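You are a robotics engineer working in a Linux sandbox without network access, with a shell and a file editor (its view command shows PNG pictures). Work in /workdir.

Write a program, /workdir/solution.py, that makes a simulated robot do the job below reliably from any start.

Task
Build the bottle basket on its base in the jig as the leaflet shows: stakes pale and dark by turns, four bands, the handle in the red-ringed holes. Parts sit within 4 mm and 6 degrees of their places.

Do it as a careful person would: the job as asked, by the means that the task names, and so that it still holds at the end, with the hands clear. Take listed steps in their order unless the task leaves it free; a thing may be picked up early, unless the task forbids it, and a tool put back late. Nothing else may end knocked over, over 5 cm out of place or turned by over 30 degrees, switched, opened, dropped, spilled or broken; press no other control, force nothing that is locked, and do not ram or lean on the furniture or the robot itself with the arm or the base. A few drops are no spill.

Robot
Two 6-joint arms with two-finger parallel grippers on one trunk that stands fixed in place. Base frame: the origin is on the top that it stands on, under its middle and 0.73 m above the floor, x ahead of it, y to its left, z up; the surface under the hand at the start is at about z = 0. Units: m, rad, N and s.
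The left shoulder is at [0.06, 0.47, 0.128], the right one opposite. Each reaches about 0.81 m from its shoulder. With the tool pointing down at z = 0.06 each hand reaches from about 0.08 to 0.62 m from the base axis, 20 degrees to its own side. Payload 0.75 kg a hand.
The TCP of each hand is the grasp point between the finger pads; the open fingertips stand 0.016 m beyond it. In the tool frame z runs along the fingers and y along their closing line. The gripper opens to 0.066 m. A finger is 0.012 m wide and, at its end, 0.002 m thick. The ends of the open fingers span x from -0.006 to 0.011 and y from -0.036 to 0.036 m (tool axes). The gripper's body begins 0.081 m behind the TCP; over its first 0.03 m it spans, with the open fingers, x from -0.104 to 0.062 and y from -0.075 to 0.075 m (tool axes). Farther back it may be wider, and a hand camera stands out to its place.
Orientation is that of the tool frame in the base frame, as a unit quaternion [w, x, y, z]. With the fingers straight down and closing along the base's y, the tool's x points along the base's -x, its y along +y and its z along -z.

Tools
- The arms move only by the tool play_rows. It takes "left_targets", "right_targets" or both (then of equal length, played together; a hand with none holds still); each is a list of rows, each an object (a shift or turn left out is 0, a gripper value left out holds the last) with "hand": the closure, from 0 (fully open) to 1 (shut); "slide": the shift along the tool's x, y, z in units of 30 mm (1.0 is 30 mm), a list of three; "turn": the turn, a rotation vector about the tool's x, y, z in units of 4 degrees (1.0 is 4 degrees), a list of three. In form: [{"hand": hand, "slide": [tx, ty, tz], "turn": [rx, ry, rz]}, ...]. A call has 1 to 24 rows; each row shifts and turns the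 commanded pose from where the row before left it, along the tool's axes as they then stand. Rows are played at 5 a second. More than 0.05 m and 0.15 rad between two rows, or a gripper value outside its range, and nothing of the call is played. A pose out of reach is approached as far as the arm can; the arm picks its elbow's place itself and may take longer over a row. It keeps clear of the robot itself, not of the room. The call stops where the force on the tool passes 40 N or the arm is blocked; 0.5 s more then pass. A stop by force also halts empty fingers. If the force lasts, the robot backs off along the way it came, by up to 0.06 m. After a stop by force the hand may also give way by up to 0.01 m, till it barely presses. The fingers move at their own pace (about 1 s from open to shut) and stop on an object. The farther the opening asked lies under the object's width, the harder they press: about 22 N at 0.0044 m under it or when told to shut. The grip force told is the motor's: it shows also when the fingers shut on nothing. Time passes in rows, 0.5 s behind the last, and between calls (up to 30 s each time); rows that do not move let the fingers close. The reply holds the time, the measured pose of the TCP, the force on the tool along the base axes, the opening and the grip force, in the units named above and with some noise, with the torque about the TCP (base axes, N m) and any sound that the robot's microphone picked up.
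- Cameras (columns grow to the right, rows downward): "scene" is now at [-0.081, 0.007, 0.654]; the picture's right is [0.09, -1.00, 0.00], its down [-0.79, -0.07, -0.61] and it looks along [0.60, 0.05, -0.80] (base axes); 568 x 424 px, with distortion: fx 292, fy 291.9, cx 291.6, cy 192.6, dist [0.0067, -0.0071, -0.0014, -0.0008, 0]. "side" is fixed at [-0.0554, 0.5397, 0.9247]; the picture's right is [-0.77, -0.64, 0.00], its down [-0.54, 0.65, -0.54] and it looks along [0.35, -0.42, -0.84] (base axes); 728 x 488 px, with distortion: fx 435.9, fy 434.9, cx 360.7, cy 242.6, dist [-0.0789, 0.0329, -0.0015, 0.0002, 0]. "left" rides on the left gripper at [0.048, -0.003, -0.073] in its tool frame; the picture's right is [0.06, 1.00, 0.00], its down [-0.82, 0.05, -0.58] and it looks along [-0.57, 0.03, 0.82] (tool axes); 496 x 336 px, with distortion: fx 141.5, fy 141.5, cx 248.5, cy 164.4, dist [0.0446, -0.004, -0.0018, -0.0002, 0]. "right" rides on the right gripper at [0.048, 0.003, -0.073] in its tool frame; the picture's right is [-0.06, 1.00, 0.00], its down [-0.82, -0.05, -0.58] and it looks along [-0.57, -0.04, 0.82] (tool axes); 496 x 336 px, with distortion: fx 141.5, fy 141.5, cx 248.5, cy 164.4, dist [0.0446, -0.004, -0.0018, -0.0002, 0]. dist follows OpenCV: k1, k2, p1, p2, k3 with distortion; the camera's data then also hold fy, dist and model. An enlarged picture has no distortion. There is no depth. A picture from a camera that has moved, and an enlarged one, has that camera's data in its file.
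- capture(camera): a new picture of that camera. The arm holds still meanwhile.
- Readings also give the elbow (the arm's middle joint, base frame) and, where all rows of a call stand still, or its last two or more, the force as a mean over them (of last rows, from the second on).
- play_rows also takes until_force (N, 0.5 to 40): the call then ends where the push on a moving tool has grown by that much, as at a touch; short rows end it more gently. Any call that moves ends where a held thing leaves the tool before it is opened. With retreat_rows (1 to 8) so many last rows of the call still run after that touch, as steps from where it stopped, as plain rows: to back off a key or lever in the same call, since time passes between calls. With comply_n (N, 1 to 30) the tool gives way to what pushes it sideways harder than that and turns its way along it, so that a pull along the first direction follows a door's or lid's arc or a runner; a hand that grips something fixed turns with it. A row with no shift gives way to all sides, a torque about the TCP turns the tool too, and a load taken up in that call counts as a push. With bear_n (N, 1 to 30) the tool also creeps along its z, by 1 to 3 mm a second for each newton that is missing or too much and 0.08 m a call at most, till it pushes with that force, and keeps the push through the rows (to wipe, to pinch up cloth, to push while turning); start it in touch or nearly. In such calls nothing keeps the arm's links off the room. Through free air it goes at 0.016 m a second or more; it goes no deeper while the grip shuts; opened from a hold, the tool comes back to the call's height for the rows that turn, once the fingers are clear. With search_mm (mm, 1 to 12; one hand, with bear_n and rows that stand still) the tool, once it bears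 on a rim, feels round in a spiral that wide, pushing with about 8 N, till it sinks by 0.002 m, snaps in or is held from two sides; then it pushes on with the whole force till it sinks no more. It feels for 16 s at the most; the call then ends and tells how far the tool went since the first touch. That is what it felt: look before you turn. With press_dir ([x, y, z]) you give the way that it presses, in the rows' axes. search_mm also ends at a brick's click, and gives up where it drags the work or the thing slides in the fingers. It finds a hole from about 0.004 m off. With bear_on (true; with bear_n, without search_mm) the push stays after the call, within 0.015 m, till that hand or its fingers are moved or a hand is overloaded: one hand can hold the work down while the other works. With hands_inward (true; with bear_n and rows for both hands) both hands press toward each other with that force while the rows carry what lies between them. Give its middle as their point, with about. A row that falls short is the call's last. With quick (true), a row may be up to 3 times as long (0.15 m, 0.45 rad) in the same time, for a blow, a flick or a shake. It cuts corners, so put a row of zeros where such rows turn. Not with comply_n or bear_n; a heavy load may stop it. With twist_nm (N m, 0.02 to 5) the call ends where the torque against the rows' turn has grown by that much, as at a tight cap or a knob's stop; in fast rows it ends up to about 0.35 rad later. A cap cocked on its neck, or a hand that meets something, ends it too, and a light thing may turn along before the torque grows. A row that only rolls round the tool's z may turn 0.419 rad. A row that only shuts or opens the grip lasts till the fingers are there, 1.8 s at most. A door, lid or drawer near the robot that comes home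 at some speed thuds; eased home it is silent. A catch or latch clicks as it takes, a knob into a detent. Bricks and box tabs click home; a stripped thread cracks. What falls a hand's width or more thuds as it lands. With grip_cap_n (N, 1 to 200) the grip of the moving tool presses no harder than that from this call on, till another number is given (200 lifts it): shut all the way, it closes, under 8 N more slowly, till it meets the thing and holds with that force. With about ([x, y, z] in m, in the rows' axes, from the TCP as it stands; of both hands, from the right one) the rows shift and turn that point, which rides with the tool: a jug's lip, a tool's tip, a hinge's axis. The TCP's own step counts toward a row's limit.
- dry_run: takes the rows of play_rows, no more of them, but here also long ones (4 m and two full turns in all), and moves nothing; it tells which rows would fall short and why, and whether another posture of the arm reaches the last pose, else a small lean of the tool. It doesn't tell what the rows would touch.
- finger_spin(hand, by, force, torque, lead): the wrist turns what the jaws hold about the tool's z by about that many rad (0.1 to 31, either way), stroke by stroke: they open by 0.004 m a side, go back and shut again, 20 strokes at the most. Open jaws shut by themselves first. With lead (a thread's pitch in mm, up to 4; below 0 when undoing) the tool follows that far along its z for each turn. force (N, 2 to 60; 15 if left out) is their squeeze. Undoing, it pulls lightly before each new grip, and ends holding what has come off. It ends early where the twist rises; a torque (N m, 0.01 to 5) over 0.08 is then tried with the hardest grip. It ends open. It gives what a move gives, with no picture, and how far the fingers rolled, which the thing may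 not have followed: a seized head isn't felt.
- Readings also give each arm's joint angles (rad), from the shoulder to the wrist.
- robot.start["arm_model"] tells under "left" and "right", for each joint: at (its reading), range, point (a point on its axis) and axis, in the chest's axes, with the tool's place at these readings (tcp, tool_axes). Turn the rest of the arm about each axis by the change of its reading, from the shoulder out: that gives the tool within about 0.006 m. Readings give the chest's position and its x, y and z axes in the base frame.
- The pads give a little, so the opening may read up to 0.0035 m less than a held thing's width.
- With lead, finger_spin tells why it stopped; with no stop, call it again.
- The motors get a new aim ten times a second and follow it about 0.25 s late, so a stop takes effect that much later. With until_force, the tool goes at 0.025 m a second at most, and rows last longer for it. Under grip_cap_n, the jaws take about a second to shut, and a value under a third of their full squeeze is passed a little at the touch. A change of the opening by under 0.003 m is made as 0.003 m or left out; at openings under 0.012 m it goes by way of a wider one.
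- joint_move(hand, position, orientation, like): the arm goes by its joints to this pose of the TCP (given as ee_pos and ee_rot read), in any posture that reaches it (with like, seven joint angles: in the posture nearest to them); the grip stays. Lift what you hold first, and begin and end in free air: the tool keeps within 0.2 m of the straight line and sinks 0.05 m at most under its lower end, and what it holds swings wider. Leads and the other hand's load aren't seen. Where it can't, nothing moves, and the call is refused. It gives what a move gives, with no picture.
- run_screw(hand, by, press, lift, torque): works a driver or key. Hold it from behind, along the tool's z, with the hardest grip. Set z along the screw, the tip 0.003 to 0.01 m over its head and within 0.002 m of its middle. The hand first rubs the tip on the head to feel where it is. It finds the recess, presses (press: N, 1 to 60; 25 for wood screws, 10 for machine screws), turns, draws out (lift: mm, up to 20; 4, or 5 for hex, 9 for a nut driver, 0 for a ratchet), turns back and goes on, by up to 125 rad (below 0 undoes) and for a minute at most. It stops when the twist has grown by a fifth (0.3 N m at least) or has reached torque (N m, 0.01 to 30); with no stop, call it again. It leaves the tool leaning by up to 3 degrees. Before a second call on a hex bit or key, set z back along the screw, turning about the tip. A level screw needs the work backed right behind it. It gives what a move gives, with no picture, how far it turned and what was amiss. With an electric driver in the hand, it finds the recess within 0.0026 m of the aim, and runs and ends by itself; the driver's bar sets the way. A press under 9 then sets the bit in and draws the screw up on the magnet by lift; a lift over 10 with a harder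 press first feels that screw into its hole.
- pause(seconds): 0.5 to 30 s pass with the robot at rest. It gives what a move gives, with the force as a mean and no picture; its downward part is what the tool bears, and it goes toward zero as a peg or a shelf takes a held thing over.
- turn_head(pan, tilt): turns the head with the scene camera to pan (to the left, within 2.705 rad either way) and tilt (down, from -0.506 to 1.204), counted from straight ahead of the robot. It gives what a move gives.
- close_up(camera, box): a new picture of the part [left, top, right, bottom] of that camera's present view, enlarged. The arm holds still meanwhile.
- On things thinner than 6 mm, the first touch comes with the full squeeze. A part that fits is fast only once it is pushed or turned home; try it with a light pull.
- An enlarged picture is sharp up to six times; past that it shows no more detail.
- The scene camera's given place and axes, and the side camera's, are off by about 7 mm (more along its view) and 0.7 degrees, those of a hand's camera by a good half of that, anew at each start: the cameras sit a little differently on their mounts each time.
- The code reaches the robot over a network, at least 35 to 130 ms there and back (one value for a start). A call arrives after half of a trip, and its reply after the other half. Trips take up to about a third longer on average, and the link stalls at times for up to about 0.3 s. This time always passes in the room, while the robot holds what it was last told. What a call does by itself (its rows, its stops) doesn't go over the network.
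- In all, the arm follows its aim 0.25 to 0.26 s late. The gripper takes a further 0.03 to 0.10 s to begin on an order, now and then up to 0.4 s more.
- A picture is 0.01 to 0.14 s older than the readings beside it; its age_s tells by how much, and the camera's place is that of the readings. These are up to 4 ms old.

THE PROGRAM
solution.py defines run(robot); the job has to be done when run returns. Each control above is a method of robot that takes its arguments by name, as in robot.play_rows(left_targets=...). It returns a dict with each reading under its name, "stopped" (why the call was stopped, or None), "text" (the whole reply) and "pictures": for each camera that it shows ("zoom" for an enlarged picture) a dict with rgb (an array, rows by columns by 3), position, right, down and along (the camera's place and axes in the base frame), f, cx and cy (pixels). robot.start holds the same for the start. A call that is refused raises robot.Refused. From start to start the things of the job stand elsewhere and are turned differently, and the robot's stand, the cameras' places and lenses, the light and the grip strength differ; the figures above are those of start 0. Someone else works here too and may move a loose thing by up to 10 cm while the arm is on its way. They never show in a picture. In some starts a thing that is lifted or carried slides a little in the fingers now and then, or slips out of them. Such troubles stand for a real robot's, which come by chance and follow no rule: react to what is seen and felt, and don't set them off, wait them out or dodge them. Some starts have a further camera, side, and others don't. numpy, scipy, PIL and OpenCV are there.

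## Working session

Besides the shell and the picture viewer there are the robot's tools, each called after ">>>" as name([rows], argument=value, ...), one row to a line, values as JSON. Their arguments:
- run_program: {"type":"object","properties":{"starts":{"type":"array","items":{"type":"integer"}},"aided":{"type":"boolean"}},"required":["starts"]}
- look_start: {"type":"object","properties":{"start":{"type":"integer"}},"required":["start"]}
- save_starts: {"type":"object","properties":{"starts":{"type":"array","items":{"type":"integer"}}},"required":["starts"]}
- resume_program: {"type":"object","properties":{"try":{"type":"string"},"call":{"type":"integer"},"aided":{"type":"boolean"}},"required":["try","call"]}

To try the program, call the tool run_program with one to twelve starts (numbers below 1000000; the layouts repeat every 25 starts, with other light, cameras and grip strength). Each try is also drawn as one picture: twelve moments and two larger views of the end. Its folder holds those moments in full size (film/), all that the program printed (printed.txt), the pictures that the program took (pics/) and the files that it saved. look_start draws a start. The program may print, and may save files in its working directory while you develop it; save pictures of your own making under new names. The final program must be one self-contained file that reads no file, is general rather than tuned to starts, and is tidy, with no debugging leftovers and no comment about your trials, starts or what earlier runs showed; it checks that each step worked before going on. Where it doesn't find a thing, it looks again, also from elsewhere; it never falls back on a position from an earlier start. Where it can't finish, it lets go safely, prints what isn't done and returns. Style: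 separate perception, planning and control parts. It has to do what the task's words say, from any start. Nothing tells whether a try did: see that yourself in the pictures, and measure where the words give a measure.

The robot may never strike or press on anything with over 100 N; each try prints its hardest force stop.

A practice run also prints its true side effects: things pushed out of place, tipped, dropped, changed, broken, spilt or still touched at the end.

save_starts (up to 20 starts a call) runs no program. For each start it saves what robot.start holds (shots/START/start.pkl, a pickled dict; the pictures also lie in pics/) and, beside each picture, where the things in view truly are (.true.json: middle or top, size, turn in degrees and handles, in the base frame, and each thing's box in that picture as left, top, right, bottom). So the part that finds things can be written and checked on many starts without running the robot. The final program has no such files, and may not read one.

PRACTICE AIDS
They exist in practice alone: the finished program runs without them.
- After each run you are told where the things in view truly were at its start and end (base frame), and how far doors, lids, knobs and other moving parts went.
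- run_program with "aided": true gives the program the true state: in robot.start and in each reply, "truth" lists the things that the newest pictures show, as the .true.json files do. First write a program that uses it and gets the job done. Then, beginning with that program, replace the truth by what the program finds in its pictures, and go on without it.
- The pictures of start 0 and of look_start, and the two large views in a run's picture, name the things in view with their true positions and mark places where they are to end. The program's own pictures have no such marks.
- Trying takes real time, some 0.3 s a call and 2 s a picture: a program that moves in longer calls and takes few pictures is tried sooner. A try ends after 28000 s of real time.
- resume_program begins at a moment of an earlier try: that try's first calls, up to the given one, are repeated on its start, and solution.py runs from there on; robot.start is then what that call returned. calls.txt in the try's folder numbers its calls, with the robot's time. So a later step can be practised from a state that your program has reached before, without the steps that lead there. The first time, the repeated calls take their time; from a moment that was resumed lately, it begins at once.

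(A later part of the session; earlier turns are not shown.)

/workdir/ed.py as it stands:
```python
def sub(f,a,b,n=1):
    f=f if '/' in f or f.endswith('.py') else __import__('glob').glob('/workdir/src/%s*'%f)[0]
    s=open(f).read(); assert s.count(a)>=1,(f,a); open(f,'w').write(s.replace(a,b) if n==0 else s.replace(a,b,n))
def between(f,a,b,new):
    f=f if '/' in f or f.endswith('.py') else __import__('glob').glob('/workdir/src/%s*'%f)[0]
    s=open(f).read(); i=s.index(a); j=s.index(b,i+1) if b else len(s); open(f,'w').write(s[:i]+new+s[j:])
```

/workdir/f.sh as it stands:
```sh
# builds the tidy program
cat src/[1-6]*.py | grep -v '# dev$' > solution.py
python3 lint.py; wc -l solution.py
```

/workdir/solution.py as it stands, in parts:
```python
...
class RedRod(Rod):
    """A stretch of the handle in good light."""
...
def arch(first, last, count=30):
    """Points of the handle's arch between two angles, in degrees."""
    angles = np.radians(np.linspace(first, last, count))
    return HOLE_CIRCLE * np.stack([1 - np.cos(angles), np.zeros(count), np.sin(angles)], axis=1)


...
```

```bash
cd /workdir && sed -n 1,380p src/60_job.py
```

```text
# ======================================================================================
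# The job
# ======================================================================================

def search_offsets(step):
    """Level offsets to try after misses: none at first, then ever wider round about."""
    return [np.zeros(3)] * 3 + [step * np.sqrt(1 + k / 3) * heading(2.4 * k) for k in range(10)]


class Workshop:
    """The robot, what it knows of the table, and the moves that all steps share."""

    def __init__(self, robot):
        self.link = Link(robot)
        self.arms = [Arm(self.link, side) for side in ("left", "right")]
        self.head = Head(self.link)
        self.scene = Scene([arm.reach.shoulder for arm in self.arms])
        self.middle = np.array([0.35, 0.04, 0.04])      # where the head looks to see the work

    def arms_near(self, point):
        return sorted(self.arms, key=lambda arm: np.linalg.norm(arm.reach.shoulder - point))

    def travel(self, arm, target):
        """Takes an arm to a pose, with the other one out of its way."""
        for other in self.arms:
            if other is not arm:
                self.park(other)
        arm.travel(target, self.scene.pillars())

    def lift_clear(self, arm):
        lowest = apply(arm.pose, arm.shape)[:, 2].min()
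        if lowest < STAKE_TOP + 0.01:
            arm.rise(STAKE_TOP + 0.02 - lowest)

    def park(self, arm):
        target = parking_pose(arm.reach)
        if np.linalg.norm(arm.pose[:3, 3] - target[:3, 3]) > 0.05:
            self.lift_clear(arm)
            arm.travel(target, self.scene.pillars())

    def clear_view(self):
        for arm in self.arms:
            self.park(arm)

    def put_down(self, arm, frame):
        """Sets what a hand holds on the table or back into its holder."""
        load = arm.load
        tool = arm.placing(frame)
        edge = shifted(tool, load.depth * UP)
        feet = apply(load.held, load.outline[load.outline[:, 2] < load.outline[:, 2].min() + 0.001])
        self.lift_clear(arm)
        self.travel(arm, shifted(edge, 0.02 * UP))
        if load.depth:
            any(arm.pass_edge(shifted(edge, offset), feet) for offset in search_offsets(0.0015))
        arm.descend(tool, (0.008, 0.002), free=False)
        arm.grip(0.02)
        if load.returned is not None:
            load.returned()

    def free_hands(self):
        for arm in self.arms:
            if arm.load is not None:
                self.put_down(arm, arm.load.origin)
        self.clear_view()

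    def give_up(self):
        """Lets go of what the hands hold without dropping it, and takes them away."""
        with suppress(Trouble):
            self.free_hands()
        for arm in self.arms:
            with suppress(Trouble):
                if arm.load is not None:
                    arm.feel_down()
                    arm.grip(0.02)
                self.park(arm)

    def persist(self, tries, step, *arguments):
        """Runs a step. After a trouble it frees the hands and runs it again, so many times at most."""
        for _ in range(tries - 1):
            try:
                return step(*arguments)
            except Trouble as trouble:
                print(f"Trying again, because {trouble}.")
                note("TROUBLE", ncall(), trouble)  # dev
                self.free_hands()
        return step(*arguments)

    def measure_load(self, arm, measure, spots, points):
        """Measures the load at one tool pose after another, till two results agree at its points.

        What was known before counts as a first result.
        """
        results = [arm.load.held]
        for spot in spots:
            arm.move(spot)
            seen = measure(arm)
            if seen is not None:
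                held = inverse(arm.pose) @ seen
                if any(np.abs(apply(held, points) - apply(old, points)).max() < 0.0016 for old in results):
                    arm.load.held = held
                    return
                results.append(held)
            note("AGAIN", end=" ")  # dev
        raise Trouble(f"the {arm.load.name} is not seen clearly in the fingers")

    def head_views(self):
        """The head's view of the table's middle, then views turned to either side."""
        for aside in (0.0, 0.3, -0.3):
            self.head.face(self.middle + (-0.2 * abs(aside), aside, 0))
            yield self.head.survey()

    def look_from_head(self, points, margin):
        """An enlarged picture from the direction in which the head camera was levelled."""
        self.head.face(self.middle)
        return self.head.look(points, margin)

    def look_at_basket(self):
        self.clear_view()
        outline = self.scene.base.outline
        return self.look_from_head(np.vstack([outline, at_height(outline, STAKE_TOP)]), 0.012)

    def find_base(self):
        for view in self.head_views():
            for guess in base_candidates(view):
                found = find_base(self.head.look(Base(guess, 0.0).outline), guess)
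                if found:
                    self.scene.base, placed = found
                    self.head.correction = inverse(placed.given) @ placed.frame
                    self.middle = self.head.target
                    return
        raise Trouble("the base was not found")

    def find_holder(self, shade):
        """The feet of the rods that stand in a rack or in the handle's block."""
        for view in self.head_views():
            feet, _ = find_uprights(view, shade, self.scene.base.centre, 0.42, 0.003)
            near = self.head.look(np.vstack([circle(feet.mean(0) + z * UP, 0.09) for z in (0, 0.15)]))
            feet, score = find_uprights(near, shade, feet.mean(0), 0.05, 0.001)
            note(shade, mm(feet.mean(0) - self.scene.base.centre), score)  # dev
            if score > 0.9:
                return feet
        raise Trouble(f"the {shade} rods were not found")

    def survey(self):
        scene = self.scene
        self.clear_view()
        self.find_base()
        scene.table = table_corners(self.head.survey())
        for arm in self.arms:
            arm.reach.keep_within(scene.table)
        note(scene.base, scene.table)  # dev
        for shade in STAKE_HOLES:
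            scene.racks[shade] = self.find_holder(shade)
            scene.racked[shade] = set(range(len(scene.racks[shade])))
        scene.block = self.find_holder("handle")
        scene.handle = standing_handle(*scene.block)

    def sight_holes(self, arm, view, search=False):
        """Refines the arm's model by the empty holes in its view. Returns the corrected view."""
        base = self.scene.base
        if search:
            ring, _ = match_hole_ring(view, base.centre, base.angle + np.radians(np.arange(-10, 11, 2.5)))
            marks, seen = locate_holes(view, base.holes, ring, 0.005)
            if len(marks) >= 6:
                view = arm.model.learn(arm.joints, view, marks, seen, keep=False)
        empty = base.holes[[k for k in range(HOLE_COUNT) if k not in self.scene.stakes]]
        marks, seen = locate_holes(view, empty, empty, 0.004)
        if len(marks) == 0:
            return view
        note("(%d %.1f)" % (len(marks), 1e3 * np.linalg.norm((seen - marks).mean(0))), end=" ")  # dev
        arm.sightings += len(marks)
        return arm.model.learn(arm.joints, view, marks, seen)

    def calibrate(self, arm):
        base = self.scene.base
        basket = pillar(base.centre, BASE_RADIUS, STAKE_TOP)
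        for view in SURVEY_VIEWS:
            target = viewing_pose(arm.reach, base.centre, view, [basket, *self.scene.pillars()])
            if target is not None:
                self.travel(arm, target)
                self.sight_holes(arm, arm.look(base.outline), search=arm.sightings < 36)
        note("\n", arm.side, mm(arm.model.values))  # dev
        if arm.sightings < 50:
            raise Trouble(f"the {arm.side} hand's camera did not find the holes")

    def nudge(self, point, direction):
        """Pushes whatever stands out beyond a point back to it, with the pad of one finger."""
        for arm in self.arms_near(point):
            tool = plan_nudge(arm.reach, point, direction, self.scene.stake_pillars())
            if tool is None:
                continue
            lift = STAKE_TOP + 0.025 - point[2]
            arm.grip(FULL_OPENING)
            self.travel(arm, shifted(tool, lift * UP))
            arm.descend(tool, np.linspace(lift, 0, 7)[1:])
            pad = apply(arm.pose, (0, 0, FINGER_END - 0.003))
            note("nudge", arm.side, mm(pad - point - 0.021 * direction), end=" ")  # dev
            arm.grip(2 * (pad - point) @ direction)
            arm.grip(FULL_OPENING)
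            arm.rise(lift, 0.012)
            return
        note("NONUDGE", end=" ")  # dev


class StakeWork:
    """Takes stakes from their racks and stands them in the base."""

    OUTLINE = shaft(0.0, STAKE_LENGTH)[::3]
    PIVOT = -0.022 * UP         # a stake that is pressed turns about the fingertips
    MEASURING_HEIGHTS = (0.05, 0.075, 0.045, 0.062, 0.055, 0.069, 0.08)     # of the tip
    SEEN = 0.68                 # the least score of a top that is believed
    ASKEW = 0.005               # how far a top may stand off its place
    PLAY = 0.0032               # how far the stakes may let a covered band lie off its place

    def __init__(self, shop):
        self.shop, self.scene = shop, shop.scene
        self.attempts = Counter()       # by shade and place in the rack

    def set_all(self, shade):
        shoulder = self.shop.arms_near(self.scene.racks[shade].mean(0))[0].reach.shoulder
        order = sorted(STAKE_HOLES[shade], key=lambda k: -np.linalg.norm(self.scene.base.holes[k] - shoulder))
        for _ in range(3):
            for index in order:
                if index not in self.scene.stakes:
                    self.shop.persist(3, self.set_one, shade, index)
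                    checkpoint()  # dev
            self.check()
            if self.scene.stakes >= set(order):
                return
        raise Trouble(f"not all {shade} stakes stand")

    def set_one(self, shade, index):
        note("\n%d" % ncall(), shade, index, end=" ")  # dev
        hole = self.scene.base.holes[index]
        arm, slot, hold, frame = self.choose(shade, hole)
        note(arm.side, int(round(np.degrees(np.arcsin(hold[0, 2])))), end=" ")  # dev
        self.take(arm, shade, slot, hold, frame)
        self.insert(arm, hole)
        self.scene.stakes.add(index)

    def choose(self, shade, hole):
        """An arm that can serve a hole, its nearest place in the rack, the hold, and the stake's frame.

        The arm nearer to the rack does it, unless it would have to lean far and the other need not.
        """
        scene, feet, choices = self.scene, self.scene.racks[shade], []
        if not scene.racked[shade]:
            self.recount(shade)
        for arm in self.shop.arms_near(feet.mean(0)):
            slot = min(scene.racked[shade],
                       key=lambda k: (self.attempts[shade, k], np.linalg.norm(feet[k] - arm.reach.shoulder)))
            plan = plan_stake(arm.reach, at_height(feet[slot], RACK_FLOOR + STAKE_LENGTH), hole, scene.pillars())
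            if plan is not None:
                choices.append((arm, slot, *plan))
        if not choices:
            raise Trouble("a stake or its hole is out of reach")
        return min(choices, key=lambda choice: max(np.degrees(np.arcsin(choice[2][0, 2])), 35))

    def take(self, arm, shade, slot, hold, frame):
        """Draws a stake out of its rack."""
        scene = self.scene
        self.attempts[shade, slot] += 1
        arm.grip(0.020)
        tops = [frame[:3, 3]]           # a sighting is believed if it agrees with one of these
        for aside in (0.0, 0.012, -0.012, 0.006, -0.006):
            self.shop.travel(arm, shifted(frame @ hold, 0.036 * UP + aside * frame[:3, 1]))
            view = arm.look(apply(frame, [(0, 0.015, 0.02), (0, -0.015, 0.02), (0, 0, -0.09)]))
            seen = find_racked_stake(view, frame)
            note("racked", mm((inverse(frame) @ seen.frame)[:3, 3]), seen.scores, seen.misfit, end=" ")  # dev
            if not seen.shows():
                continue
            load = Load(f"{shade} stake", self.OUTLINE, 2 * STAKE_RADIUS, pose(seen.frame[:3, 3], frame[:3, :3]),
                        RACK_TOP - RACK_FLOOR, partial(scene.racked[shade].add, slot))
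            if np.linalg.norm(tops - seen.frame[:3, 3], axis=1).min() < 0.0045 and arm.pinch(load, hold):
                break
            tops.append(seen.frame[:3, 3])
        else:
            raise Trouble(f"a {shade} stake could not be gripped")
        scene.racked[shade].remove(slot)
        scene.racks[shade] += 0.5 * level(load.origin[:3, 3] - frame[:3, 3])    # each stake tells where it stands
        arm.move(shifted(arm.pose, 0.03 * UP), 0.008)
        arm.move(carrying_pose(arm.reach, frame, load.held, STAKE_TOP + 0.014))

    def recount(self, shade):
        """Looks again which places of a rack hold a stake."""
        tops = at_height(self.scene.racks[shade], RACK_FLOOR + STAKE_LENGTH)
        self.shop.clear_view()
        view = self.shop.look_from_head(np.vstack([tops, level(tops)]), 0.02)
        self.scene.racked[shade].update(k for k, top in enumerate(tops) if find_racked_stake(view, pose(top)).shows())
        if not self.scene.racked[shade]:
            raise Trouble(f"no {shade} stake is left in the rack")

    def look_at_held(self, arm):
        return arm.look(apply(arm.carried, [(0, 0, 0.012), (-0.025, 0, -0.14), (0.02, 0, -0.126)]))

    def measure_held(self, arm):
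        """The held stake's frame over the base, or None. The head helps if the hand's camera misses the tip."""
        def measure(view, slack, doubt):
            looks = [(near, [End(TOP, UP, (0.008, 0.002)), Rod(shaft(0.07, 0.11), (0.004, 0.006))], 1),
                     (view, [End(TIP, -UP, slack, hue_gain=4)], doubt)]  # in shade, a pale tip is as dark as the base
            return measure_part(arm.carried, (0.001, 0.001, 0.004, 0.02, 0.05, 0.001), looks, self.PIVOT)

        near = self.shop.sight_holes(arm, self.look_at_held(arm))
        seen = measure(near, (0.016, 0.0006), 1)
        note("held", mm(apply(inverse(arm.carried) @ seen.frame, [TOP, TIP]) - [TOP, TIP]), seen.scores, seen.misfit, end=" ")  # dev
        if FORCE_HEAD: seen.misfit = 9  # dev
        if not seen.shows():
            seen = measure(self.shop.look_from_head(apply(arm.carried, self.OUTLINE), 0.01), (0.008, 0.010), 2)
            note("byhead", ncall(), mm(apply(inverse(arm.carried) @ seen.frame, [TOP, TIP]) - [TOP, TIP]), seen.scores, seen.misfit, end=" ")  # dev
        return seen.frame if seen.shows() else None

    def has_entered(self, arm):
        """Whether the tip is down in the hole, rather than the stake pushed up through the fingers."""
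        seen = measure_part(arm.carried, (1e-4, 1e-4, 0.01, 1e-4, 1e-4, 1e-4),
                            [(self.look_at_held(arm), [End(TOP, UP, (0.009, 0.001))], 1)])
        note("slid", mm((inverse(arm.carried) @ seen.frame)[2, 3]), seen.scores, end=" ")  # dev
        return max(apply(frame, TIP)[2] for frame in (seen.frame, arm.carried)) < BASE_TOP - 0.004

    def insert(self, arm, hole):
        """Carries a stake into the ring, measures it there, and lets it down into its hole."""
        scene, load, gripped = self.scene, arm.load, arm.load.held
        stance = stance_at_hole(arm.reach, hole, inverse(load.held), scene.pillars()) \
            or stance_at_hole(arm.reach, hole, inverse(load.held), scene.pillars(), spare=False)
        if stance is None:
            raise Trouble("a hole is out of reach")
        axes = stance[1][:3, :3]
        middle = pose(scene.base.centre, axes)
        self.shop.travel(arm, carrying_pose(arm.reach, middle, load.held, STAKE_TOP + 0.019))
        for offset in search_offsets(0.0009):
            spots = (carrying_pose(arm.reach, middle, load.held, z) for z in self.MEASURING_HEIGHTS)
            self.shop.measure_load(arm, self.measure_held, spots, [TOP, TIP])
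            arm.recentre(-0.010 * UP)
            target = arm.placing(pose(at_height(hole + offset @ axes.T, BASE_TOP) - TIP, axes))
            if arm.pass_edge(target, apply(load.held, TIP)) and self.has_entered(arm):
                arm.grip(0.014)
                arm.move(shifted(arm.pose, 0.03 * UP), 0.01)
                return
            if apply(inverse(gripped) @ load.held, TIP)[0] < -0.002:        # a push from within turns it back
                arm.descend(shifted(target, -0.007 * axes[:, 0]), (-0.0045,), free=False)
            note("back", mm((apply(arm.carried, TIP) - at_height(hole, BASE_TOP)) @ axes), "MISS\n    ", end="")  # dev
            arm.move(shifted(arm.pose, 0.025 * UP), 0.01)
        raise Trouble("a stake does not go into its hole")

    def find_tops(self, view):
        """The tops of the stakes that show in the head's view of the base, by hole."""
        base = self.scene.base
        wood = np.median(view.colours(circle(base.centre + (0.015, 0, 0), 0.02)[None])[0], axis=0)
        tops = {}
        for shade, indices in STAKE_HOLES.items():
            for index in self.scene.stakes.intersection(indices):
                top, score = find_stake_top(view, base.holes[index], shade, wood)
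                if score > self.SEEN:
                    tops[index] = top
                else:  # dev
                    note("UNSEEN", index, score)  # dev
        note("\ntops", *["%d%s" % (k, mm((t - base.holes[k])[:2])) for k, t in tops.items() if np.linalg.norm((t - base.holes[k])[:2]) > 0.002])  # dev
        return tops

    def check(self):
        """Marks those holes as empty that are seen to be so. The hands look too, if a top is missing."""
        scene, view = self.scene, self.shop.look_at_basket()

        def empty(view, indices):
            return {k for k in indices if locate_hole(view, scene.base.holes[k], 0.003) is not None}

        scene.stakes -= empty(view, scene.stakes)
        doubtful = scene.stakes - set(self.find_tops(view))
        for arm, wanted in itertools.product(self.shop.arms, SURVEY_VIEWS[1:3]):
            target = viewing_pose(arm.reach, scene.base.centre, wanted, scene.pillars())
            if doubtful & scene.stakes and target is not None:
                self.shop.travel(arm, target)
                scene.stakes -= empty(arm.look(scene.base.outline), doubtful)

    def askew(self, tops):
        """The stakes that lean far, stand in the next band's way, or leave a covered band too much play."""
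        base = self.scene.base
        play = band_play(base, tops, max(self.scene.layers - 2, 0))
        note("play %.1f" % (1e3 * max(play.values(), default=0)), end=" ")  # dev
```

```bash
cd /workdir && sed -n 380,723p src/60_job.py
```

```text
        note("play %.1f" % (1e3 * max(play.values(), default=0)), end=" ")  # dev
        return [k for k, top in tops.items()
                if np.linalg.norm(level(top - base.holes[k])) > self.ASKEW
                or np.linalg.norm(level(top - base.centre)) > HOLE_CIRCLE + 0.0018
                or play[k] > self.PLAY]

    def straighten(self):
        """Stands the stakes upright that are askew. Tells whether there were any."""
        for rounds in range(3):
            tops = self.find_tops(self.shop.look_at_basket())
            askew = self.askew(tops)
            if not askew:
                return rounds > 0
            for index in askew:
                self.stand_upright(index, tops)
        return True

    def stand_upright(self, index, tops):
        """Takes a stake by its top and brings that over its hole."""
        scene, top = self.scene, tops.pop(index)
        others = [pillar(tops.get(k, scene.base.holes[k]), STAKE_RADIUS, STAKE_TOP) for k in scene.stakes - {index}]
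        plans = [(*plan, arm) for arm in self.shop.arms if (plan := plan_top_hold(arm.reach, top, others))]
        if not plans:
            note("NOREACH")  # dev
            return
        _, hold, frame, arm = max(plans, key=lambda plan: plan[0])
        note("upright", ncall(), index, arm.side, int(round(np.degrees(np.arcsin(hold[0, 2])))), "%.1f" % (1e3 * _), mm((top - scene.base.holes[index])[:2] @ frame[:2, :2]), end=" ")  # dev
        load = Load("stake", self.OUTLINE, 2 * STAKE_RADIUS, frame, BASE_TOP - HOLE_FLOOR)
        arm.grip(0.016)
        self.shop.travel(arm, shifted(frame @ hold, 0.03 * UP))
        if arm.pinch(load, hold):
            load.origin = pose(at_height(scene.base.holes[index], STAKE_TOP), frame[:3, :3])
            for _ in range(3):
                arm.move(arm.placing(shifted(load.origin, 0.002 * UP)), 0.003)
                note(mm((inverse(load.origin) @ arm.carried)[:3, 3]), end=" ")  # dev
                if np.linalg.norm(level(arm.carried[:3, 3] - load.origin[:3, 3])) < 0.0012:
                    break
            arm.grip(0.016)
            arm.rise(0.03, 0.01)
        note("")  # dev


class BandWork:
    """Lays the bands round the stakes."""

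    OUTLINE = np.vstack([band_wall(24, 0.0), band_wall(24, BAND_HEIGHT)])
    ON_TABLE, AMONG_STAKES, IN_HAND = 0.4, 0.46, 0.55       # the least scores of a band that are believed

    def __init__(self, shop, stakes):
        self.shop, self.scene, self.stakes = shop, shop.scene, stakes

    def set_next(self):
        self.shop.persist(5, self.lay, BAND_ORDER[self.scene.layers])
        if FORCE_SHOVE and self.scene.layers == 3: shove(self.shop)  # dev
        self.shop.persist(2, self.centre, self.scene.layers)
        self.scene.layers += 1

    def lay(self, colour):
        """Fetches a band and lets it go round the stakes, as low as the fingers can reach."""
        note("\n%d" % ncall(), colour, end=" ")  # dev
        self.settle()
        arm, plan = self.choose(self.find(colour), colour)
        self.take(arm, plan, colour)
        self.slip_over(arm, plan)
        arm.move(arm.placing(plan.place), 0.006)
        note("let go", mm(arm.carried[:3, 3] - self.scene.base.centre), end=" ")  # dev
        arm.grip(0.009)
        arm.rise(STAKE_TOP + 0.01 - plan.place[2, 3], 0.012)

    def settle(self):
        """Sets the stakes and the top band right by turns, since moving the one may disturb the other."""
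        for _ in range(3):
            if not (self.stakes.straighten() and self.scene.layers and self.centre(self.scene.layers - 1)):
                return

    def find(self, colour):
        """The middle of a band of this colour on the table. Notes where the others lie."""
        scene = self.scene
        self.shop.clear_view()
        for view in self.shop.head_views():
            scene.loose_bands = []
            for middle, score in band_candidates(view, scene.base.centre - (0.1, 0, 0)):
                if score < 0.6 or np.linalg.norm(middle - scene.base.centre) < JIG_RADIUS:
                    continue
                near = self.shop.head.look(circle(middle, 0.095))
                frame, score = fit_band([near], pose(middle), TOP, (0.004, 0.004, 0.0005, 0.003, 0.003, 0.001))
                if score > self.ON_TABLE:
                    scene.loose_bands.append((band_colour(near, frame), level(frame[:3, 3])))
            note([(c, mm(m[:2])) for c, m in scene.loose_bands], end=" ")  # dev
            if FORCE_SHOVE and scene.layers == 1: return scene.loose_bands.pop(min((m[1], k) for k, (c, m) in enumerate(scene.loose_bands) if c == colour)[1])[1]  # dev
            for k in np.argsort([-middle[1] for _, middle in scene.loose_bands]):
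                if scene.loose_bands[k][0] == colour:
                    return scene.loose_bands.pop(k)[1]
        raise Trouble(f"no {colour} band was found")

    def choose(self, middle, colour):
        """An arm and its plan. If neither reaches both band and basket, one moves the band for the other."""
        arms = self.shop.arms_near(middle)
        for arm in arms:
            plan = plan_band(arm.reach, self.scene, middle)
            if plan is not None and not (FORCE_RELAY and arm.side == "left"):  # dev
                note("lean", int(round(np.degrees(np.arcsin(plan.hold[0, 2])))), end=" ")  # dev
            else:  # dev
                continue  # dev
            if plan is not None:
                return arm, plan
        plans = plan_relay(*(arm.reach for arm in arms), self.scene, middle)
        if plans is None:
            raise Trouble("a band is out of reach")
        note("RELAY", mm(plans[0].place[:2, 3]), end=" ")  # dev
        self.take(arms[0], plans[0], colour)
        self.shop.put_down(arms[0], plans[0].place)
        return arms[1], plans[1]

    def take(self, arm, plan, colour):
        """Lifts a band by its wall."""
        frame = plan.pick
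        self.shop.travel(arm, shifted(frame @ plan.hold, 0.09 * UP))
        arm.grip(0.03)
        view = arm.look(apply(frame, circle(TOP, 0.09)))
        seen, score = fit_band([view], frame, TOP, (0.008, 0.008, 0.002, 0.01, 0.01, 0.001),
                               apply(arm.pose, arm.shape))
        note(arm.side, "lying", mm(seen[:3, 3] - frame[:3, 3]), score, end=" ")  # dev
        if score < self.ON_TABLE:
            raise Trouble(f"the {colour} band is no longer where it lay")
        frame = shifted(frame, level(seen[:3, 3] - frame[:3, 3]))
        if not arm.pinch(Load(f"{colour} band", self.OUTLINE, BAND_WALL, frame), plan.hold):
            raise Trouble(f"the {colour} band was not gripped")
        arm.rise(0.03, 0.01)
        arm.rise(STAKE_TOP, 0.03)

    def measure_held(self, plan, arm):
        """The held band's frame, by the head's camera and refined by the hand's; None if unseen or tipped."""
        rim = apply(arm.carried, circle(BAND_HEIGHT / 2 * UP, 0.085))
        near, far = arm.look(rim), self.shop.look_from_head(rim, 0.01)
        gripper = apply(arm.pose, gripper_surface(BAND_WALL))
        rough, score = search_held_band(far, arm.carried, plan.pinch, gripper)
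        seen, fine = fit_band([near], rough, plan.pinch, (0.0015, 0.001, 0.0015, 0.01, 0.01, 0.015), gripper)
        note("held", mm(rough[:3, 3] - arm.carried[:3, 3]), np.degrees(turn_vector(inverse(arm.carried) @ rough)), score, mm(seen[:3, 3] - rough[:3, 3]), np.degrees(turn_vector(inverse(rough) @ seen)), fine, end=" ")  # dev
        if score < self.IN_HAND or rough[2, 2] < np.cos(0.16):
            return None
        seen = seen if fine > self.AMONG_STAKES else rough
        pinched = apply(inverse(plan.hold @ inverse(arm.pose) @ seen), plan.pinch)     # a ring shows no spin; this does
        return seen @ pose(rotation=turn((bearing(pinched) - bearing(plan.pinch)) * UP))

    def slip_over(self, arm, plan):
        """Brings the band's lower rim down past the tops of all stakes."""
        entry = pose(at_height(plan.place[:3, 3], STAKE_TOP), plan.place[:3, :3])
        spots = [arm.placing(shifted(entry, by * UP)) for by in (0.028, 0.022, 0.034, 0.025, 0.031)]
        self.shop.travel(arm, spots[0])
        self.shop.measure_load(arm, partial(self.measure_held, plan), spots, [TOP, BAND_RADIUS * UP])
        target = arm.placing(entry)
        if FORCE_CATCH and not _COUNT.get("CAUGHT") and self.scene.layers == FORCE_CATCH - 1: target = shifted(target, 0.007 * heading(1000 * self.shop.link.readings["clock"]))  # dev
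        arm.line_up(shifted(target, 0.007 * UP), arm.load.held[:3, 3], 0.001)
        arm.descend(target, (0.002, -0.003, -0.008, -0.014), free=False)
        seen = self.measure_held(plan, arm)
        if seen is None or apply(seen, band_wall(24, 0.0))[:, 2].max() > STAKE_TOP - 0.005:
            note("CAUGHT\n    ", end="")  # dev
            arm.move(shifted(target, 0.02 * UP), 0.01)
            arm.rise(0.03)
            raise Trouble(f"the {arm.load.name} has not passed the stakes")

    def centre(self, layer):
        """Checks that the top band lies on the stack and pushes it to the middle. Tells whether it had to."""
        seat = at_height(self.scene.base.centre, BASE_TOP + layer * BAND_HEIGHT)
        for pushes in range(4):
            seen, score = fit_band([self.shop.look_at_basket()], pose(seat), TOP,
                                   (0.004, 0.004, 0.0003, 0.003, 0.003, 0.001))
            offset = level(seen[:3, 3] - seat)
            note("\n    seated", mm(offset), score, truth_near(self.shop.link, "band", seat), end=" ")  # dev
            if score < self.AMONG_STAKES or np.linalg.norm(offset) > 0.011:
                raise Trouble("a band has not come down on the stack")
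            if np.linalg.norm(offset) < 0.002 or layer == 0 or pushes == 3:
                return pushes > 0
            self.shop.nudge(seat + BAND_OUTSIDE * unit(offset) + (BAND_HEIGHT - 0.005) * UP, -unit(offset))


class HandleWork:
    """Stands the handle in the red-ringed holes."""

    OUTLINE = np.vstack([shaft(0, LEG_LENGTH)[::3], shaft(0, LEG_LENGTH, HANDLE_SPAN)[::3], arch(0, 180, 15)])
    FAR_ARCH = [RedRod(arch(110, 175), (0.008, 0.008)), RedRod(arch(60, 110), (0.005, 0.005))]

    def __init__(self, shop):
        self.shop, self.scene = shop, shop.scene

    def set(self):
        note("\n%d" % ncall(), "handle", end=" ")  # dev
        arm, standing, hold, seat = self.choose()
        self.take(arm, standing, hold)
        self.insert(arm, seat)
        arm.grip(0.02)
        arm.move(arm.pose @ pose((0, 0, -0.045)), 0.01)
        self.scene.handle = seat

    def choose(self):
        """An arm, the handle's frame in its block, the hold on it, and its frame in the basket."""
        for arm in self.shop.arms_near(self.scene.block.mean(0)):
            near, far = sorted(self.scene.block, key=lambda foot: np.linalg.norm(foot - arm.reach.shoulder))
            for standing in (standing_handle(near, far), standing_handle(far, near)):
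                plan = plan_handle(arm.reach, self.scene, standing)
                if plan is not None:
                    return (arm, standing, *plan)
        raise Trouble("the handle is out of reach")

    def take(self, arm, frame, hold):
        """Draws the handle out of its block."""
        arm.grip(FULL_OPENING)
        self.shop.travel(arm, shifted(frame @ hold @ pose((0, 0, -0.07)), 0.03 * UP))
        view = arm.look(apply(frame, 1.15 * self.OUTLINE))
        features = [Rod(shaft(0, 0.09), (0.015, 0.015)), Rod(shaft(0, 0.09, HANDLE_SPAN), (0.012, 0.012)),
                    Rod(arch(10, 70), (0.008, 0.008)), Rod(arch(70, 130), (0.005, 0.005))]
        seen = measure_part(frame, (0.008, 0.008, 0.001, 0.02, 0.005, 0.06), [(view, features, 1)])
        note("standing", mm(seen.frame[:3, 3] - frame[:3, 3]), seen.scores, seen.misfit, end=" ")  # dev
        if not seen.shows(slice(3)):
            raise Trouble("the handle is not seen in its block")
        frame = pose(seen.frame[:3, 3], turn(bearing(seen.frame[:3, 0]) * UP))
        arm.grip(0.03)
        load = Load("handle", self.OUTLINE, 2 * STAKE_RADIUS, frame, BLOCK_TOP - RACK_FLOOR,
                    partial(setattr, self.scene, "handle", frame))
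        if not arm.pinch(load, hold):
            raise Trouble("the handle was not gripped")
        self.scene.handle = None
        arm.rise(0.04, 0.008)
        arm.rise(0.1)
        self.measure_at(arm, arm.carried, head_needed=False)        # the block may stand beyond the head's view

    def measure_at(self, arm, frame, head_needed=True):
        spots = [arm.placing(shifted(frame, by * UP)) for by in (0, 0.012, 0.004, 0.016, 0.008, 0.014, 0.002)]
        self.shop.measure_load(arm, partial(self.measure_held, head_needed), spots, HANDLE_TIPS)

    def look_at_held(self, arm):
        return self.shop.look_from_head(apply(arm.carried, self.OUTLINE), 0.03)

    def measure_held(self, head_needed, arm):
        """The held handle's frame, as the head's and the hand's camera show it, or None."""
        far = self.look_at_held(arm)
        near = arm.look(apply(arm.carried, [(-0.02, 0, 0), (0.136, 0, -0.06), *circle(HANDLE_TIPS[0], 0.025),
                                            *circle(HANDLE_TIPS[1], 0.02)]))
        by_hand = [Rod(shaft(0.022, 0.123), (0.003, 0.005)), Rod(shaft(0.08, 0.123, HANDLE_SPAN), (0.007, 0.007)),
                   End(HANDLE_TIPS[1], -UP, (0.008, 0.0006))]
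        by_head = [*self.FAR_ARCH, RedRod(shaft(0, 0.1, HANDLE_SPAN), (0.006, 0.006))]
        doubt = 3 + 40 * np.linalg.norm(level(arm.carried[:3, 3] - self.scene.base.centre))   # of the head's view
        looks = [(near, by_hand, 1), (far, by_head, doubt), (near, [End(HANDLE_TIPS[0], -UP, (0.005, 0.0006))], 1)]
        guess = search_held_handle([far, near], arm.carried, arm.pose[:3, 1])
        seen = measure_part(guess, (0.0015, 0.0015, 0.002, 0.03, 0.04, 0.03), looks)
        note("held", mm(apply(inverse(arm.carried) @ seen.frame, [TOP, *HANDLE_TIPS]) - [TOP, *HANDLE_TIPS]), seen.scores, seen.misfit, end=" ")  # dev
        return seen.frame if seen.shows(slice(len(by_hand) + head_needed)) else None

    def insert(self, arm, seat):
        """Lets the legs down inside the bands and into their holes."""
        ledges = BASE_TOP + BAND_HEIGHT * np.arange(len(BAND_ORDER), -1, -1)
        above = shifted(seat, (STAKE_LENGTH + 0.012) * UP)
        self.shop.travel(arm, arm.placing(above))
        for offset in search_offsets(0.001):
            self.measure_at(arm, above)
            if all(self.pass_ledge(arm, shifted(seat, offset), z) for z in ledges):
                arm.descend(arm.placing(seat), (0.004, 0.001))
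                return
            note("MISS\n    ", end="")  # dev
            arm.move(arm.placing(above), 0.008)
        raise Trouble("the handle does not go into its holes")

    def pass_ledge(self, arm, seat, z):
        """Takes the tips down past a band's upper rim or the base's top. Tells whether both got by."""
        note("\n    ledge", end=" ")  # dev
        target = arm.placing(shifted(seat, (z - HOLE_FLOOR) * UP))
        tips = apply(arm.load.held, HANDLE_TIPS)
        if not any(arm.pass_edge(target, tips, 0.0011 if z == BASE_TOP else 0.0015) for _ in range(2)):
            return False
        seen = measure_part(arm.carried, (0.001, 0.001, 0.004, 0.003, 0.04, 0.003),
                            [(self.look_at_held(arm), self.FAR_ARCH, 5)])
        note("seen", mm(apply(seen.frame, HANDLE_TIPS)[:, 2] - z), seen.scores, end=" ")  # dev
        return seen.shows() and apply(seen.frame, HANDLE_TIPS)[:, 2].max() < z - 0.003

    def straighten(self):
        """Checks that the handle stands in its holes, and sets it upright if it leans."""
        seat = self.scene.handle
        features = [RedRod(arch(65, 115), (0.012, 0.012)), RedRod(arch(15, 65), (0.005, 0.003)),
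                    RedRod(arch(115, 165), (0.003, 0.005))]
        balance = 0.0               # how far aside the fingers must stand for it to fall to neither side
        for tolerance in np.linspace(0.0038, 0.007, 14):
            self.shop.clear_view()
            view = self.shop.look_from_head(apply(seat, self.OUTLINE), 0.025)
            seen = measure_part(seat, (0.001, 0.008, 0.001, 0.05, 0.003, 0.003), [(view, features, 3)])
            note("\ncheck", mm(apply(inverse(seat) @ seen.frame, [TOP, CROWN]) - [TOP, CROWN]), seen.scores, seen.misfit)  # dev
            if not seen.shows():
                raise Trouble("the handle is not seen in the basket")
            lean = apply(inverse(seat) @ seen.frame, CROWN) - CROWN
            if np.linalg.norm(lean) < tolerance:
                note("top band", mm(fit_band([self.shop.look_at_basket()], pose(at_height(self.scene.base.centre, BASE_TOP + 3 * BAND_HEIGHT)), TOP, (0.004, 0.004, 0.0003, 0.003, 0.003, 0.001))[0][:2, 3] - self.scene.base.centre[:2]))  # dev
                return
            back = -0.0008 * np.sign(lean[1])
            balance = np.clip(balance + back, -0.004, 0.004)
            self.centre_crown(shifted(seat, (balance + back) * seat[:3, 1]))
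        raise Trouble("the handle keeps leaning")

    def centre_crown(self, seat):
        """Closes the fingers loosely on either side of the handle's top."""
        for arm in self.shop.arms_near(apply(seat, CROWN)):
            tool = plan_crown_hold(arm.reach, seat)
            if tool is not None:
                note("crown", arm.side)  # dev
                arm.grip(0.045)
                self.shop.travel(arm, shifted(tool, 0.04 * UP))
                arm.line_up(tool, TOP, 0.0006)
                arm.grip(0.0095)
                self.shop.link.call("pause", seconds=1.5)
                arm.grip(0.03)
                arm.rise(0.04)
                return


class Job:
    """The leaflet's steps, in their order."""

    def __init__(self, robot):
        self.shop = shop = Workshop(robot)
        stakes = StakeWork(shop)
        bands, handle = BandWork(shop, stakes), HandleWork(shop)
        self.steps = [("finding the parts", shop.survey)]
        self.steps += [(f"checking the {arm.side} arm", partial(shop.calibrate, arm)) for arm in shop.arms]
        self.steps += [(f"{shade} stakes", partial(stakes.set_all, shade)) for shade in STAKE_HOLES]
        self.steps += [(f"{colour} band", bands.set_next) for colour in BAND_ORDER]
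        self.steps += [("checking stakes and bands", partial(shop.persist, 3, bands.settle)),
                       ("handle", partial(shop.persist, 3, handle.set)),
                       ("checking the handle", partial(shop.persist, 2, handle.straighten))]

    def build(self):
        while self.steps:
            self.steps[0][1]()
            self.steps.pop(0)
            checkpoint()  # dev


def run(robot):
    job = Job(robot)
    restore(job)  # dev
    try:
        job.build()
        print("The basket is built.")
    except Trouble as trouble:
        job.shop.give_up()
        print(f"Stopped because {trouble}. Not done: {', '.join(name for name, _ in job.steps)}.")
```

```bash
cd /workdir && ls runs | tail -3; ls runs/055* | head -20; for s in 1011 1016; do d=$(ls -d runs/055*/*$s* | head -1); echo $d; ls $d; grep -a -n "check\|crown\|top band" $d/printed.txt | head -30; done; cat nt.sh; cat q80.py
```

```text
055_start1020
055_start1021
055_start1023
runs/055_start1011:
calls.txt
film
film.png
notes.txt
pics
printed.txt
rec.pkl
solution.py
states.pkl

runs/055_start1012:
calls.txt
film
film.png
notes.txt
pics
printed.txt
rec.pkl
solution.py

b.sh
calib.pkl
d.sh
dev_rec.py
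dump
dump2
e1.py
e10.py
e11.py
e6.py
e7.py
e8.py
e9.py
ed.py
exp.py
f.sh
j1.py
j2.py
j3.py
kin.py
lib.py
lint.py
mont.py
nt.sh
old
ov.py
pics
pk.py
q1.py
q10.py
q11.py
q12.py
q13.py
q14.py
q15.py
q16.py
q17.py
q18.py
q19.py
q2.py
q20.py
q21.py
q22.py
q23.py
q24.py
q25.py
q26.py
q27.py
q28.py
q29.py
q3.py
q30.py
q31.py
q32.py
q33.py
q4.py
q40.py
q41.py
q42.py
q43.py
q44.py
q45.py
q46.py
q47.py
q48.py
q5.py
q50.py
q51.py
q52.py
q53.py
q54.py
q55.py
q56.py
q57.py
q58.py
q59.py
q6.py
q60.py
q61.py
q62.py
q63.py
q64.py
q65.py
q66.py
q67.py
q68.py
q69.py
q7.py
q70.py
q71.py
q72.py
q73.py
q74.py
q75.py
q76.py
q77.py
q8.py
q80.py
q81.py
q82.py
q83.py
q84.py
q85.py
q86.py
q87.py
q88.py
q9.py
q90.py
q91.py
q92.py
q93.py
q94.py
q95.py
q96.py
q97.py
replay.py
runs
shots
solution.py
src
start0
t1.py
t10.py
t11.py
t12.py
t13.py
t14.py
t15.py
t16.py
t17.py
t18.py
t19.py
t2.py
t20.py
t3.py
t4.py
t5.py
t6.py
t7.py
t8.py
t9.py
v
xlib.py
xservo.py

b.sh
calib.pkl
d.sh
dev_rec.py
dump
dump2
e1.py
e10.py
e11.py
e6.py
e7.py
e8.py
e9.py
ed.py
exp.py
f.sh
j1.py
j2.py
j3.py
kin.py
lib.py
lint.py
mont.py
nt.sh
old
ov.py
pics
pk.py
q1.py
q10.py
q11.py
q12.py
q13.py
q14.py
q15.py
q16.py
q17.py
q18.py
q19.py
q2.py
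q20.py
q21.py
q22.py
q23.py
q24.py
q25.py
q26.py
q27.py
q28.py
q29.py
q3.py
q30.py
q31.py
q32.py
q33.py
q4.py
q40.py
q41.py
q42.py
q43.py
q44.py
q45.py
q46.py
q47.py
q48.py
q5.py
q50.py
q51.py
q52.py
q53.py
q54.py
q55.py
q56.py
q57.py
q58.py
q59.py
q6.py
q60.py
q61.py
q62.py
q63.py
q64.py
q65.py
q66.py
q67.py
q68.py
q69.py
q7.py
q70.py
q71.py
q72.py
q73.py
q74.py
q75.py
q76.py
q77.py
q8.py
q80.py
q81.py
q82.py
q83.py
q84.py
q85.py
q86.py
q87.py
q88.py
q9.py
q90.py
q91.py
q92.py
q93.py
q94.py
q95.py
q96.py
q97.py
replay.py
runs
shots
solution.py
src
start0
t1.py
t10.py
t11.py
t12.py
t13.py
t14.py
t15.py
t16.py
t17.py
t18.py
t19.py
t2.py
t20.py
t3.py
t4.py
t5.py
t6.py
t7.py
t8.py
t9.py
v
xlib.py
xservo.py
# sh nt.sh run from count width
sed -E -e 's/racked \[[^]]*\] \[[^]]*\] [0-9.]* op [0-9.]* //' -e 's/\([0-9]+ [0-9.]+\) //g' -e 's/held \[[-0-9.]+ [-0-9.]+ [-0-9.]+ ([-0-9.]+ [-0-9.]+ [-0-9.]+)\] \[[-0-9.]+ [-0-9.]+ [-0-9.]+\] [0-9.]+ /h[\1] /g' -e 's/AGAIN //g' -e 's/ \[0\.[0-9]+\]//' runs/$1/notes.txt | grep -A${3:-30} -m1 "$2" | cut -c1-${4:-230}
import sys, glob, os
from PIL import Image, ImageDraw
n=sys.argv[1]
ds=sorted(glob.glob(f'runs/{n}_start*'))
ims=[]
for d in ds:
    f=sorted(glob.glob(d+'/pics/*.png'),key=lambda p:int(os.path.basename(p).split('_')[0]))[-1]
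    im=Image.open(f).convert('RGB'); w,h=im.size
    im=im.crop((w//2-h//2,0,w//2+h//2,h)).resize((424,424))
    ImageDraw.Draw(im).text((4,4),d.split('_')[-1]+' '+os.path.basename(f),fill=(255,255,0))
    ims.append(im)
S=Image.new('RGB',(424*4,424*((len(ims)+3)//4)))
for i,im in enumerate(ims): S.paste(im,(424*(i%4),424*(i//4)))
S.save(f'v/end_{n}.png')ls: cannot access 'runs/055*/*1011*': No such file or directory
grep: /printed.txt: No such file or directory
ls: cannot access 'runs/055*/*1016*': No such file or directory
grep: /printed.txt: No such file or directory
```

```bash
cd /workdir && for s in 1011 1016; do echo $s; grep -a "^check\|^crown\|top band" runs/055_start$s/notes.txt | cut -c1-200; done; python3 q80.py 055
```

```text
1011
check [-0.3 -6.1 -0.1 -0.3 -8.2 -0.1] [0.61 0.67 0.56] 1.47
crown left
check [-0.3 6.6 -0.1 -0.3 8.2 -0.2] [0.60 0.63 0.53] 1.58
crown left
check [-0.3 6.0 -0.1 -0.3 7.3 -0.1] [0.56 0.64 0.53] 1.68
crown left
check [-0.3 -4.0 -0.1 -0.3 -5.9 -0.2] [0.63 0.64 0.57] 1.25
crown left
check [-0.3 -5.9 -0.1 -0.3 -8.3 -0.2] [0.62 0.67 0.57] 1.58
crown left
check [-0.3 6.7 -0.1 -0.3 8.5 -0.2] [0.58 0.66 0.53] 1.89
crown left
check [-0.3 5.4 -0.1 -0.3 6.5 -0.1] [0.57 0.65 0.54] 1.14
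crown left
check [-0.3 5.6 -0.1 -0.3 6.5 -0.2] [0.58 0.64 0.54] 0.99
crown left
check [-0.1 -1.0 -0.2 -0.1 -3.0 -0.2] [0.63 0.62 0.56] 1.23
top band [-1.2 0.4]
1016
check [0.6 -5.9 -0.1 0.6 -8.3 -0.2] [0.61 0.66 0.53] 1.68
crown right
check [0.6 -5.5 -0.1 0.6 -7.6 -0.2] [0.61 0.67 0.53] 1.51
crown right
check [0.6 4.4 -0.1 0.6 5.1 -0.1] [0.53 0.61 0.56] 1.19
crown right
check [0.6 -4.9 -0.1 0.6 -6.8 -0.1] [0.61 0.66 0.52] 1.42
crown right
check [0.6 -5.9 -0.1 0.6 -8.3 -0.2] [0.61 0.66 0.53] 1.67
crown right
check [0.6 -5.6 -0.1 0.6 -7.9 -0.2] [0.61 0.66 0.52] 1.64
crown right
check [0.5 4.4 -0.1 0.5 5.2 -0.1] [0.52 0.62 0.56] 1.24
top band [0.5 1.0]
```

View /workdir/v/end_055.png

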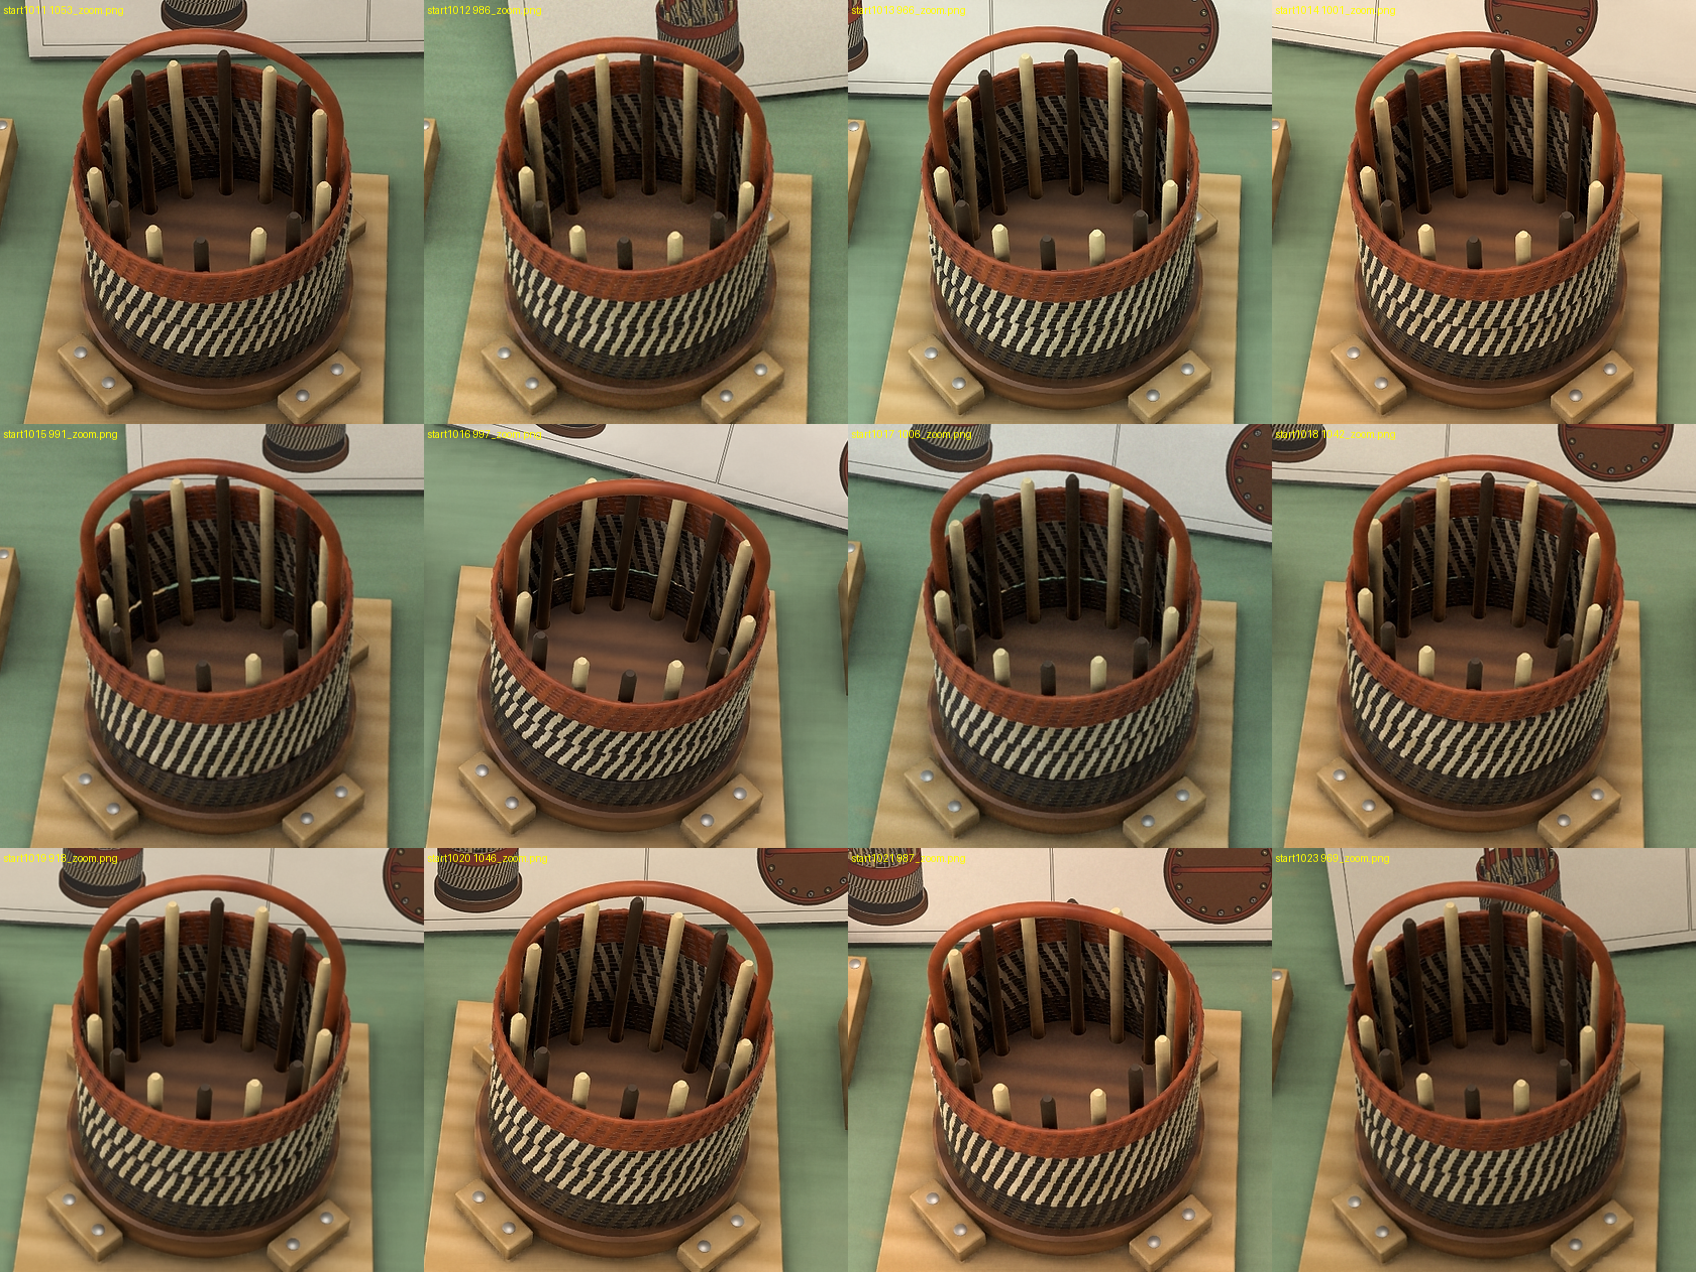

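```bash
cd /workdir && python3 - <<'E'
from ed import *
sub('60','''        for tolerance in np.linspace(0.0038, 0.007, 14):
''','''        for tolerance in self.CROWN_TOLERANCES:
''')
sub('60','''    FAR_ARCH = [RedRod(arch(110, 175), (0.008, 0.008)), RedRod(arch(60, 110), (0.005, 0.005))]
''','''    FAR_ARCH = [RedRod(arch(110, 175), (0.008, 0.008)), RedRod(arch(60, 110), (0.005, 0.005))]
    CROWN_TOLERANCES = np.linspace(0.0, 0.007, 22).clip(0.0038)     # try by try; the handle's middle is off by half
''')
E
python3 -c "
import numpy as np; print((np.linspace(0.0, 0.007, 22).clip(0.0038)*1e3).round(1))"
sh f.sh; grep -n 'FORCE_\|note(\|checkpoint\|truth\|restore\|shove\|_COUNT\|# dev\|open(\|pickle' solution.py; python3 -m pyflakes solution.py; md5sum solution.py; cp solution.py old/solution_v13_final.py
```

```text
[3.8 3.8 3.8 3.8 3.8 3.8 3.8 3.8 3.8 3.8 3.8 3.8 4.  4.3 4.7 5.  5.3 5.7
 6.  6.3 6.7 7. ]
unused: ['run']
undefined: []
2262 solution.py
31:HOLE_COUNT = 16
366:        return circle(at_height(self.centre, HOLE_PLANE), HOLE_CIRCLE, HOLE_COUNT, self.angle)
429:        offsets = circle((0, 0, 0), HOLE_CIRCLE * scale, HOLE_COUNT, angle)
436:    return best[1], best[0] / HOLE_COUNT
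1753:        empty = base.holes[[k for k in range(HOLE_COUNT) if k not in self.scene.stakes]]
46e1b43b27a47a9d8ec5b20afb0ef374  solution.py
python3.13: No module named pyflakes
```

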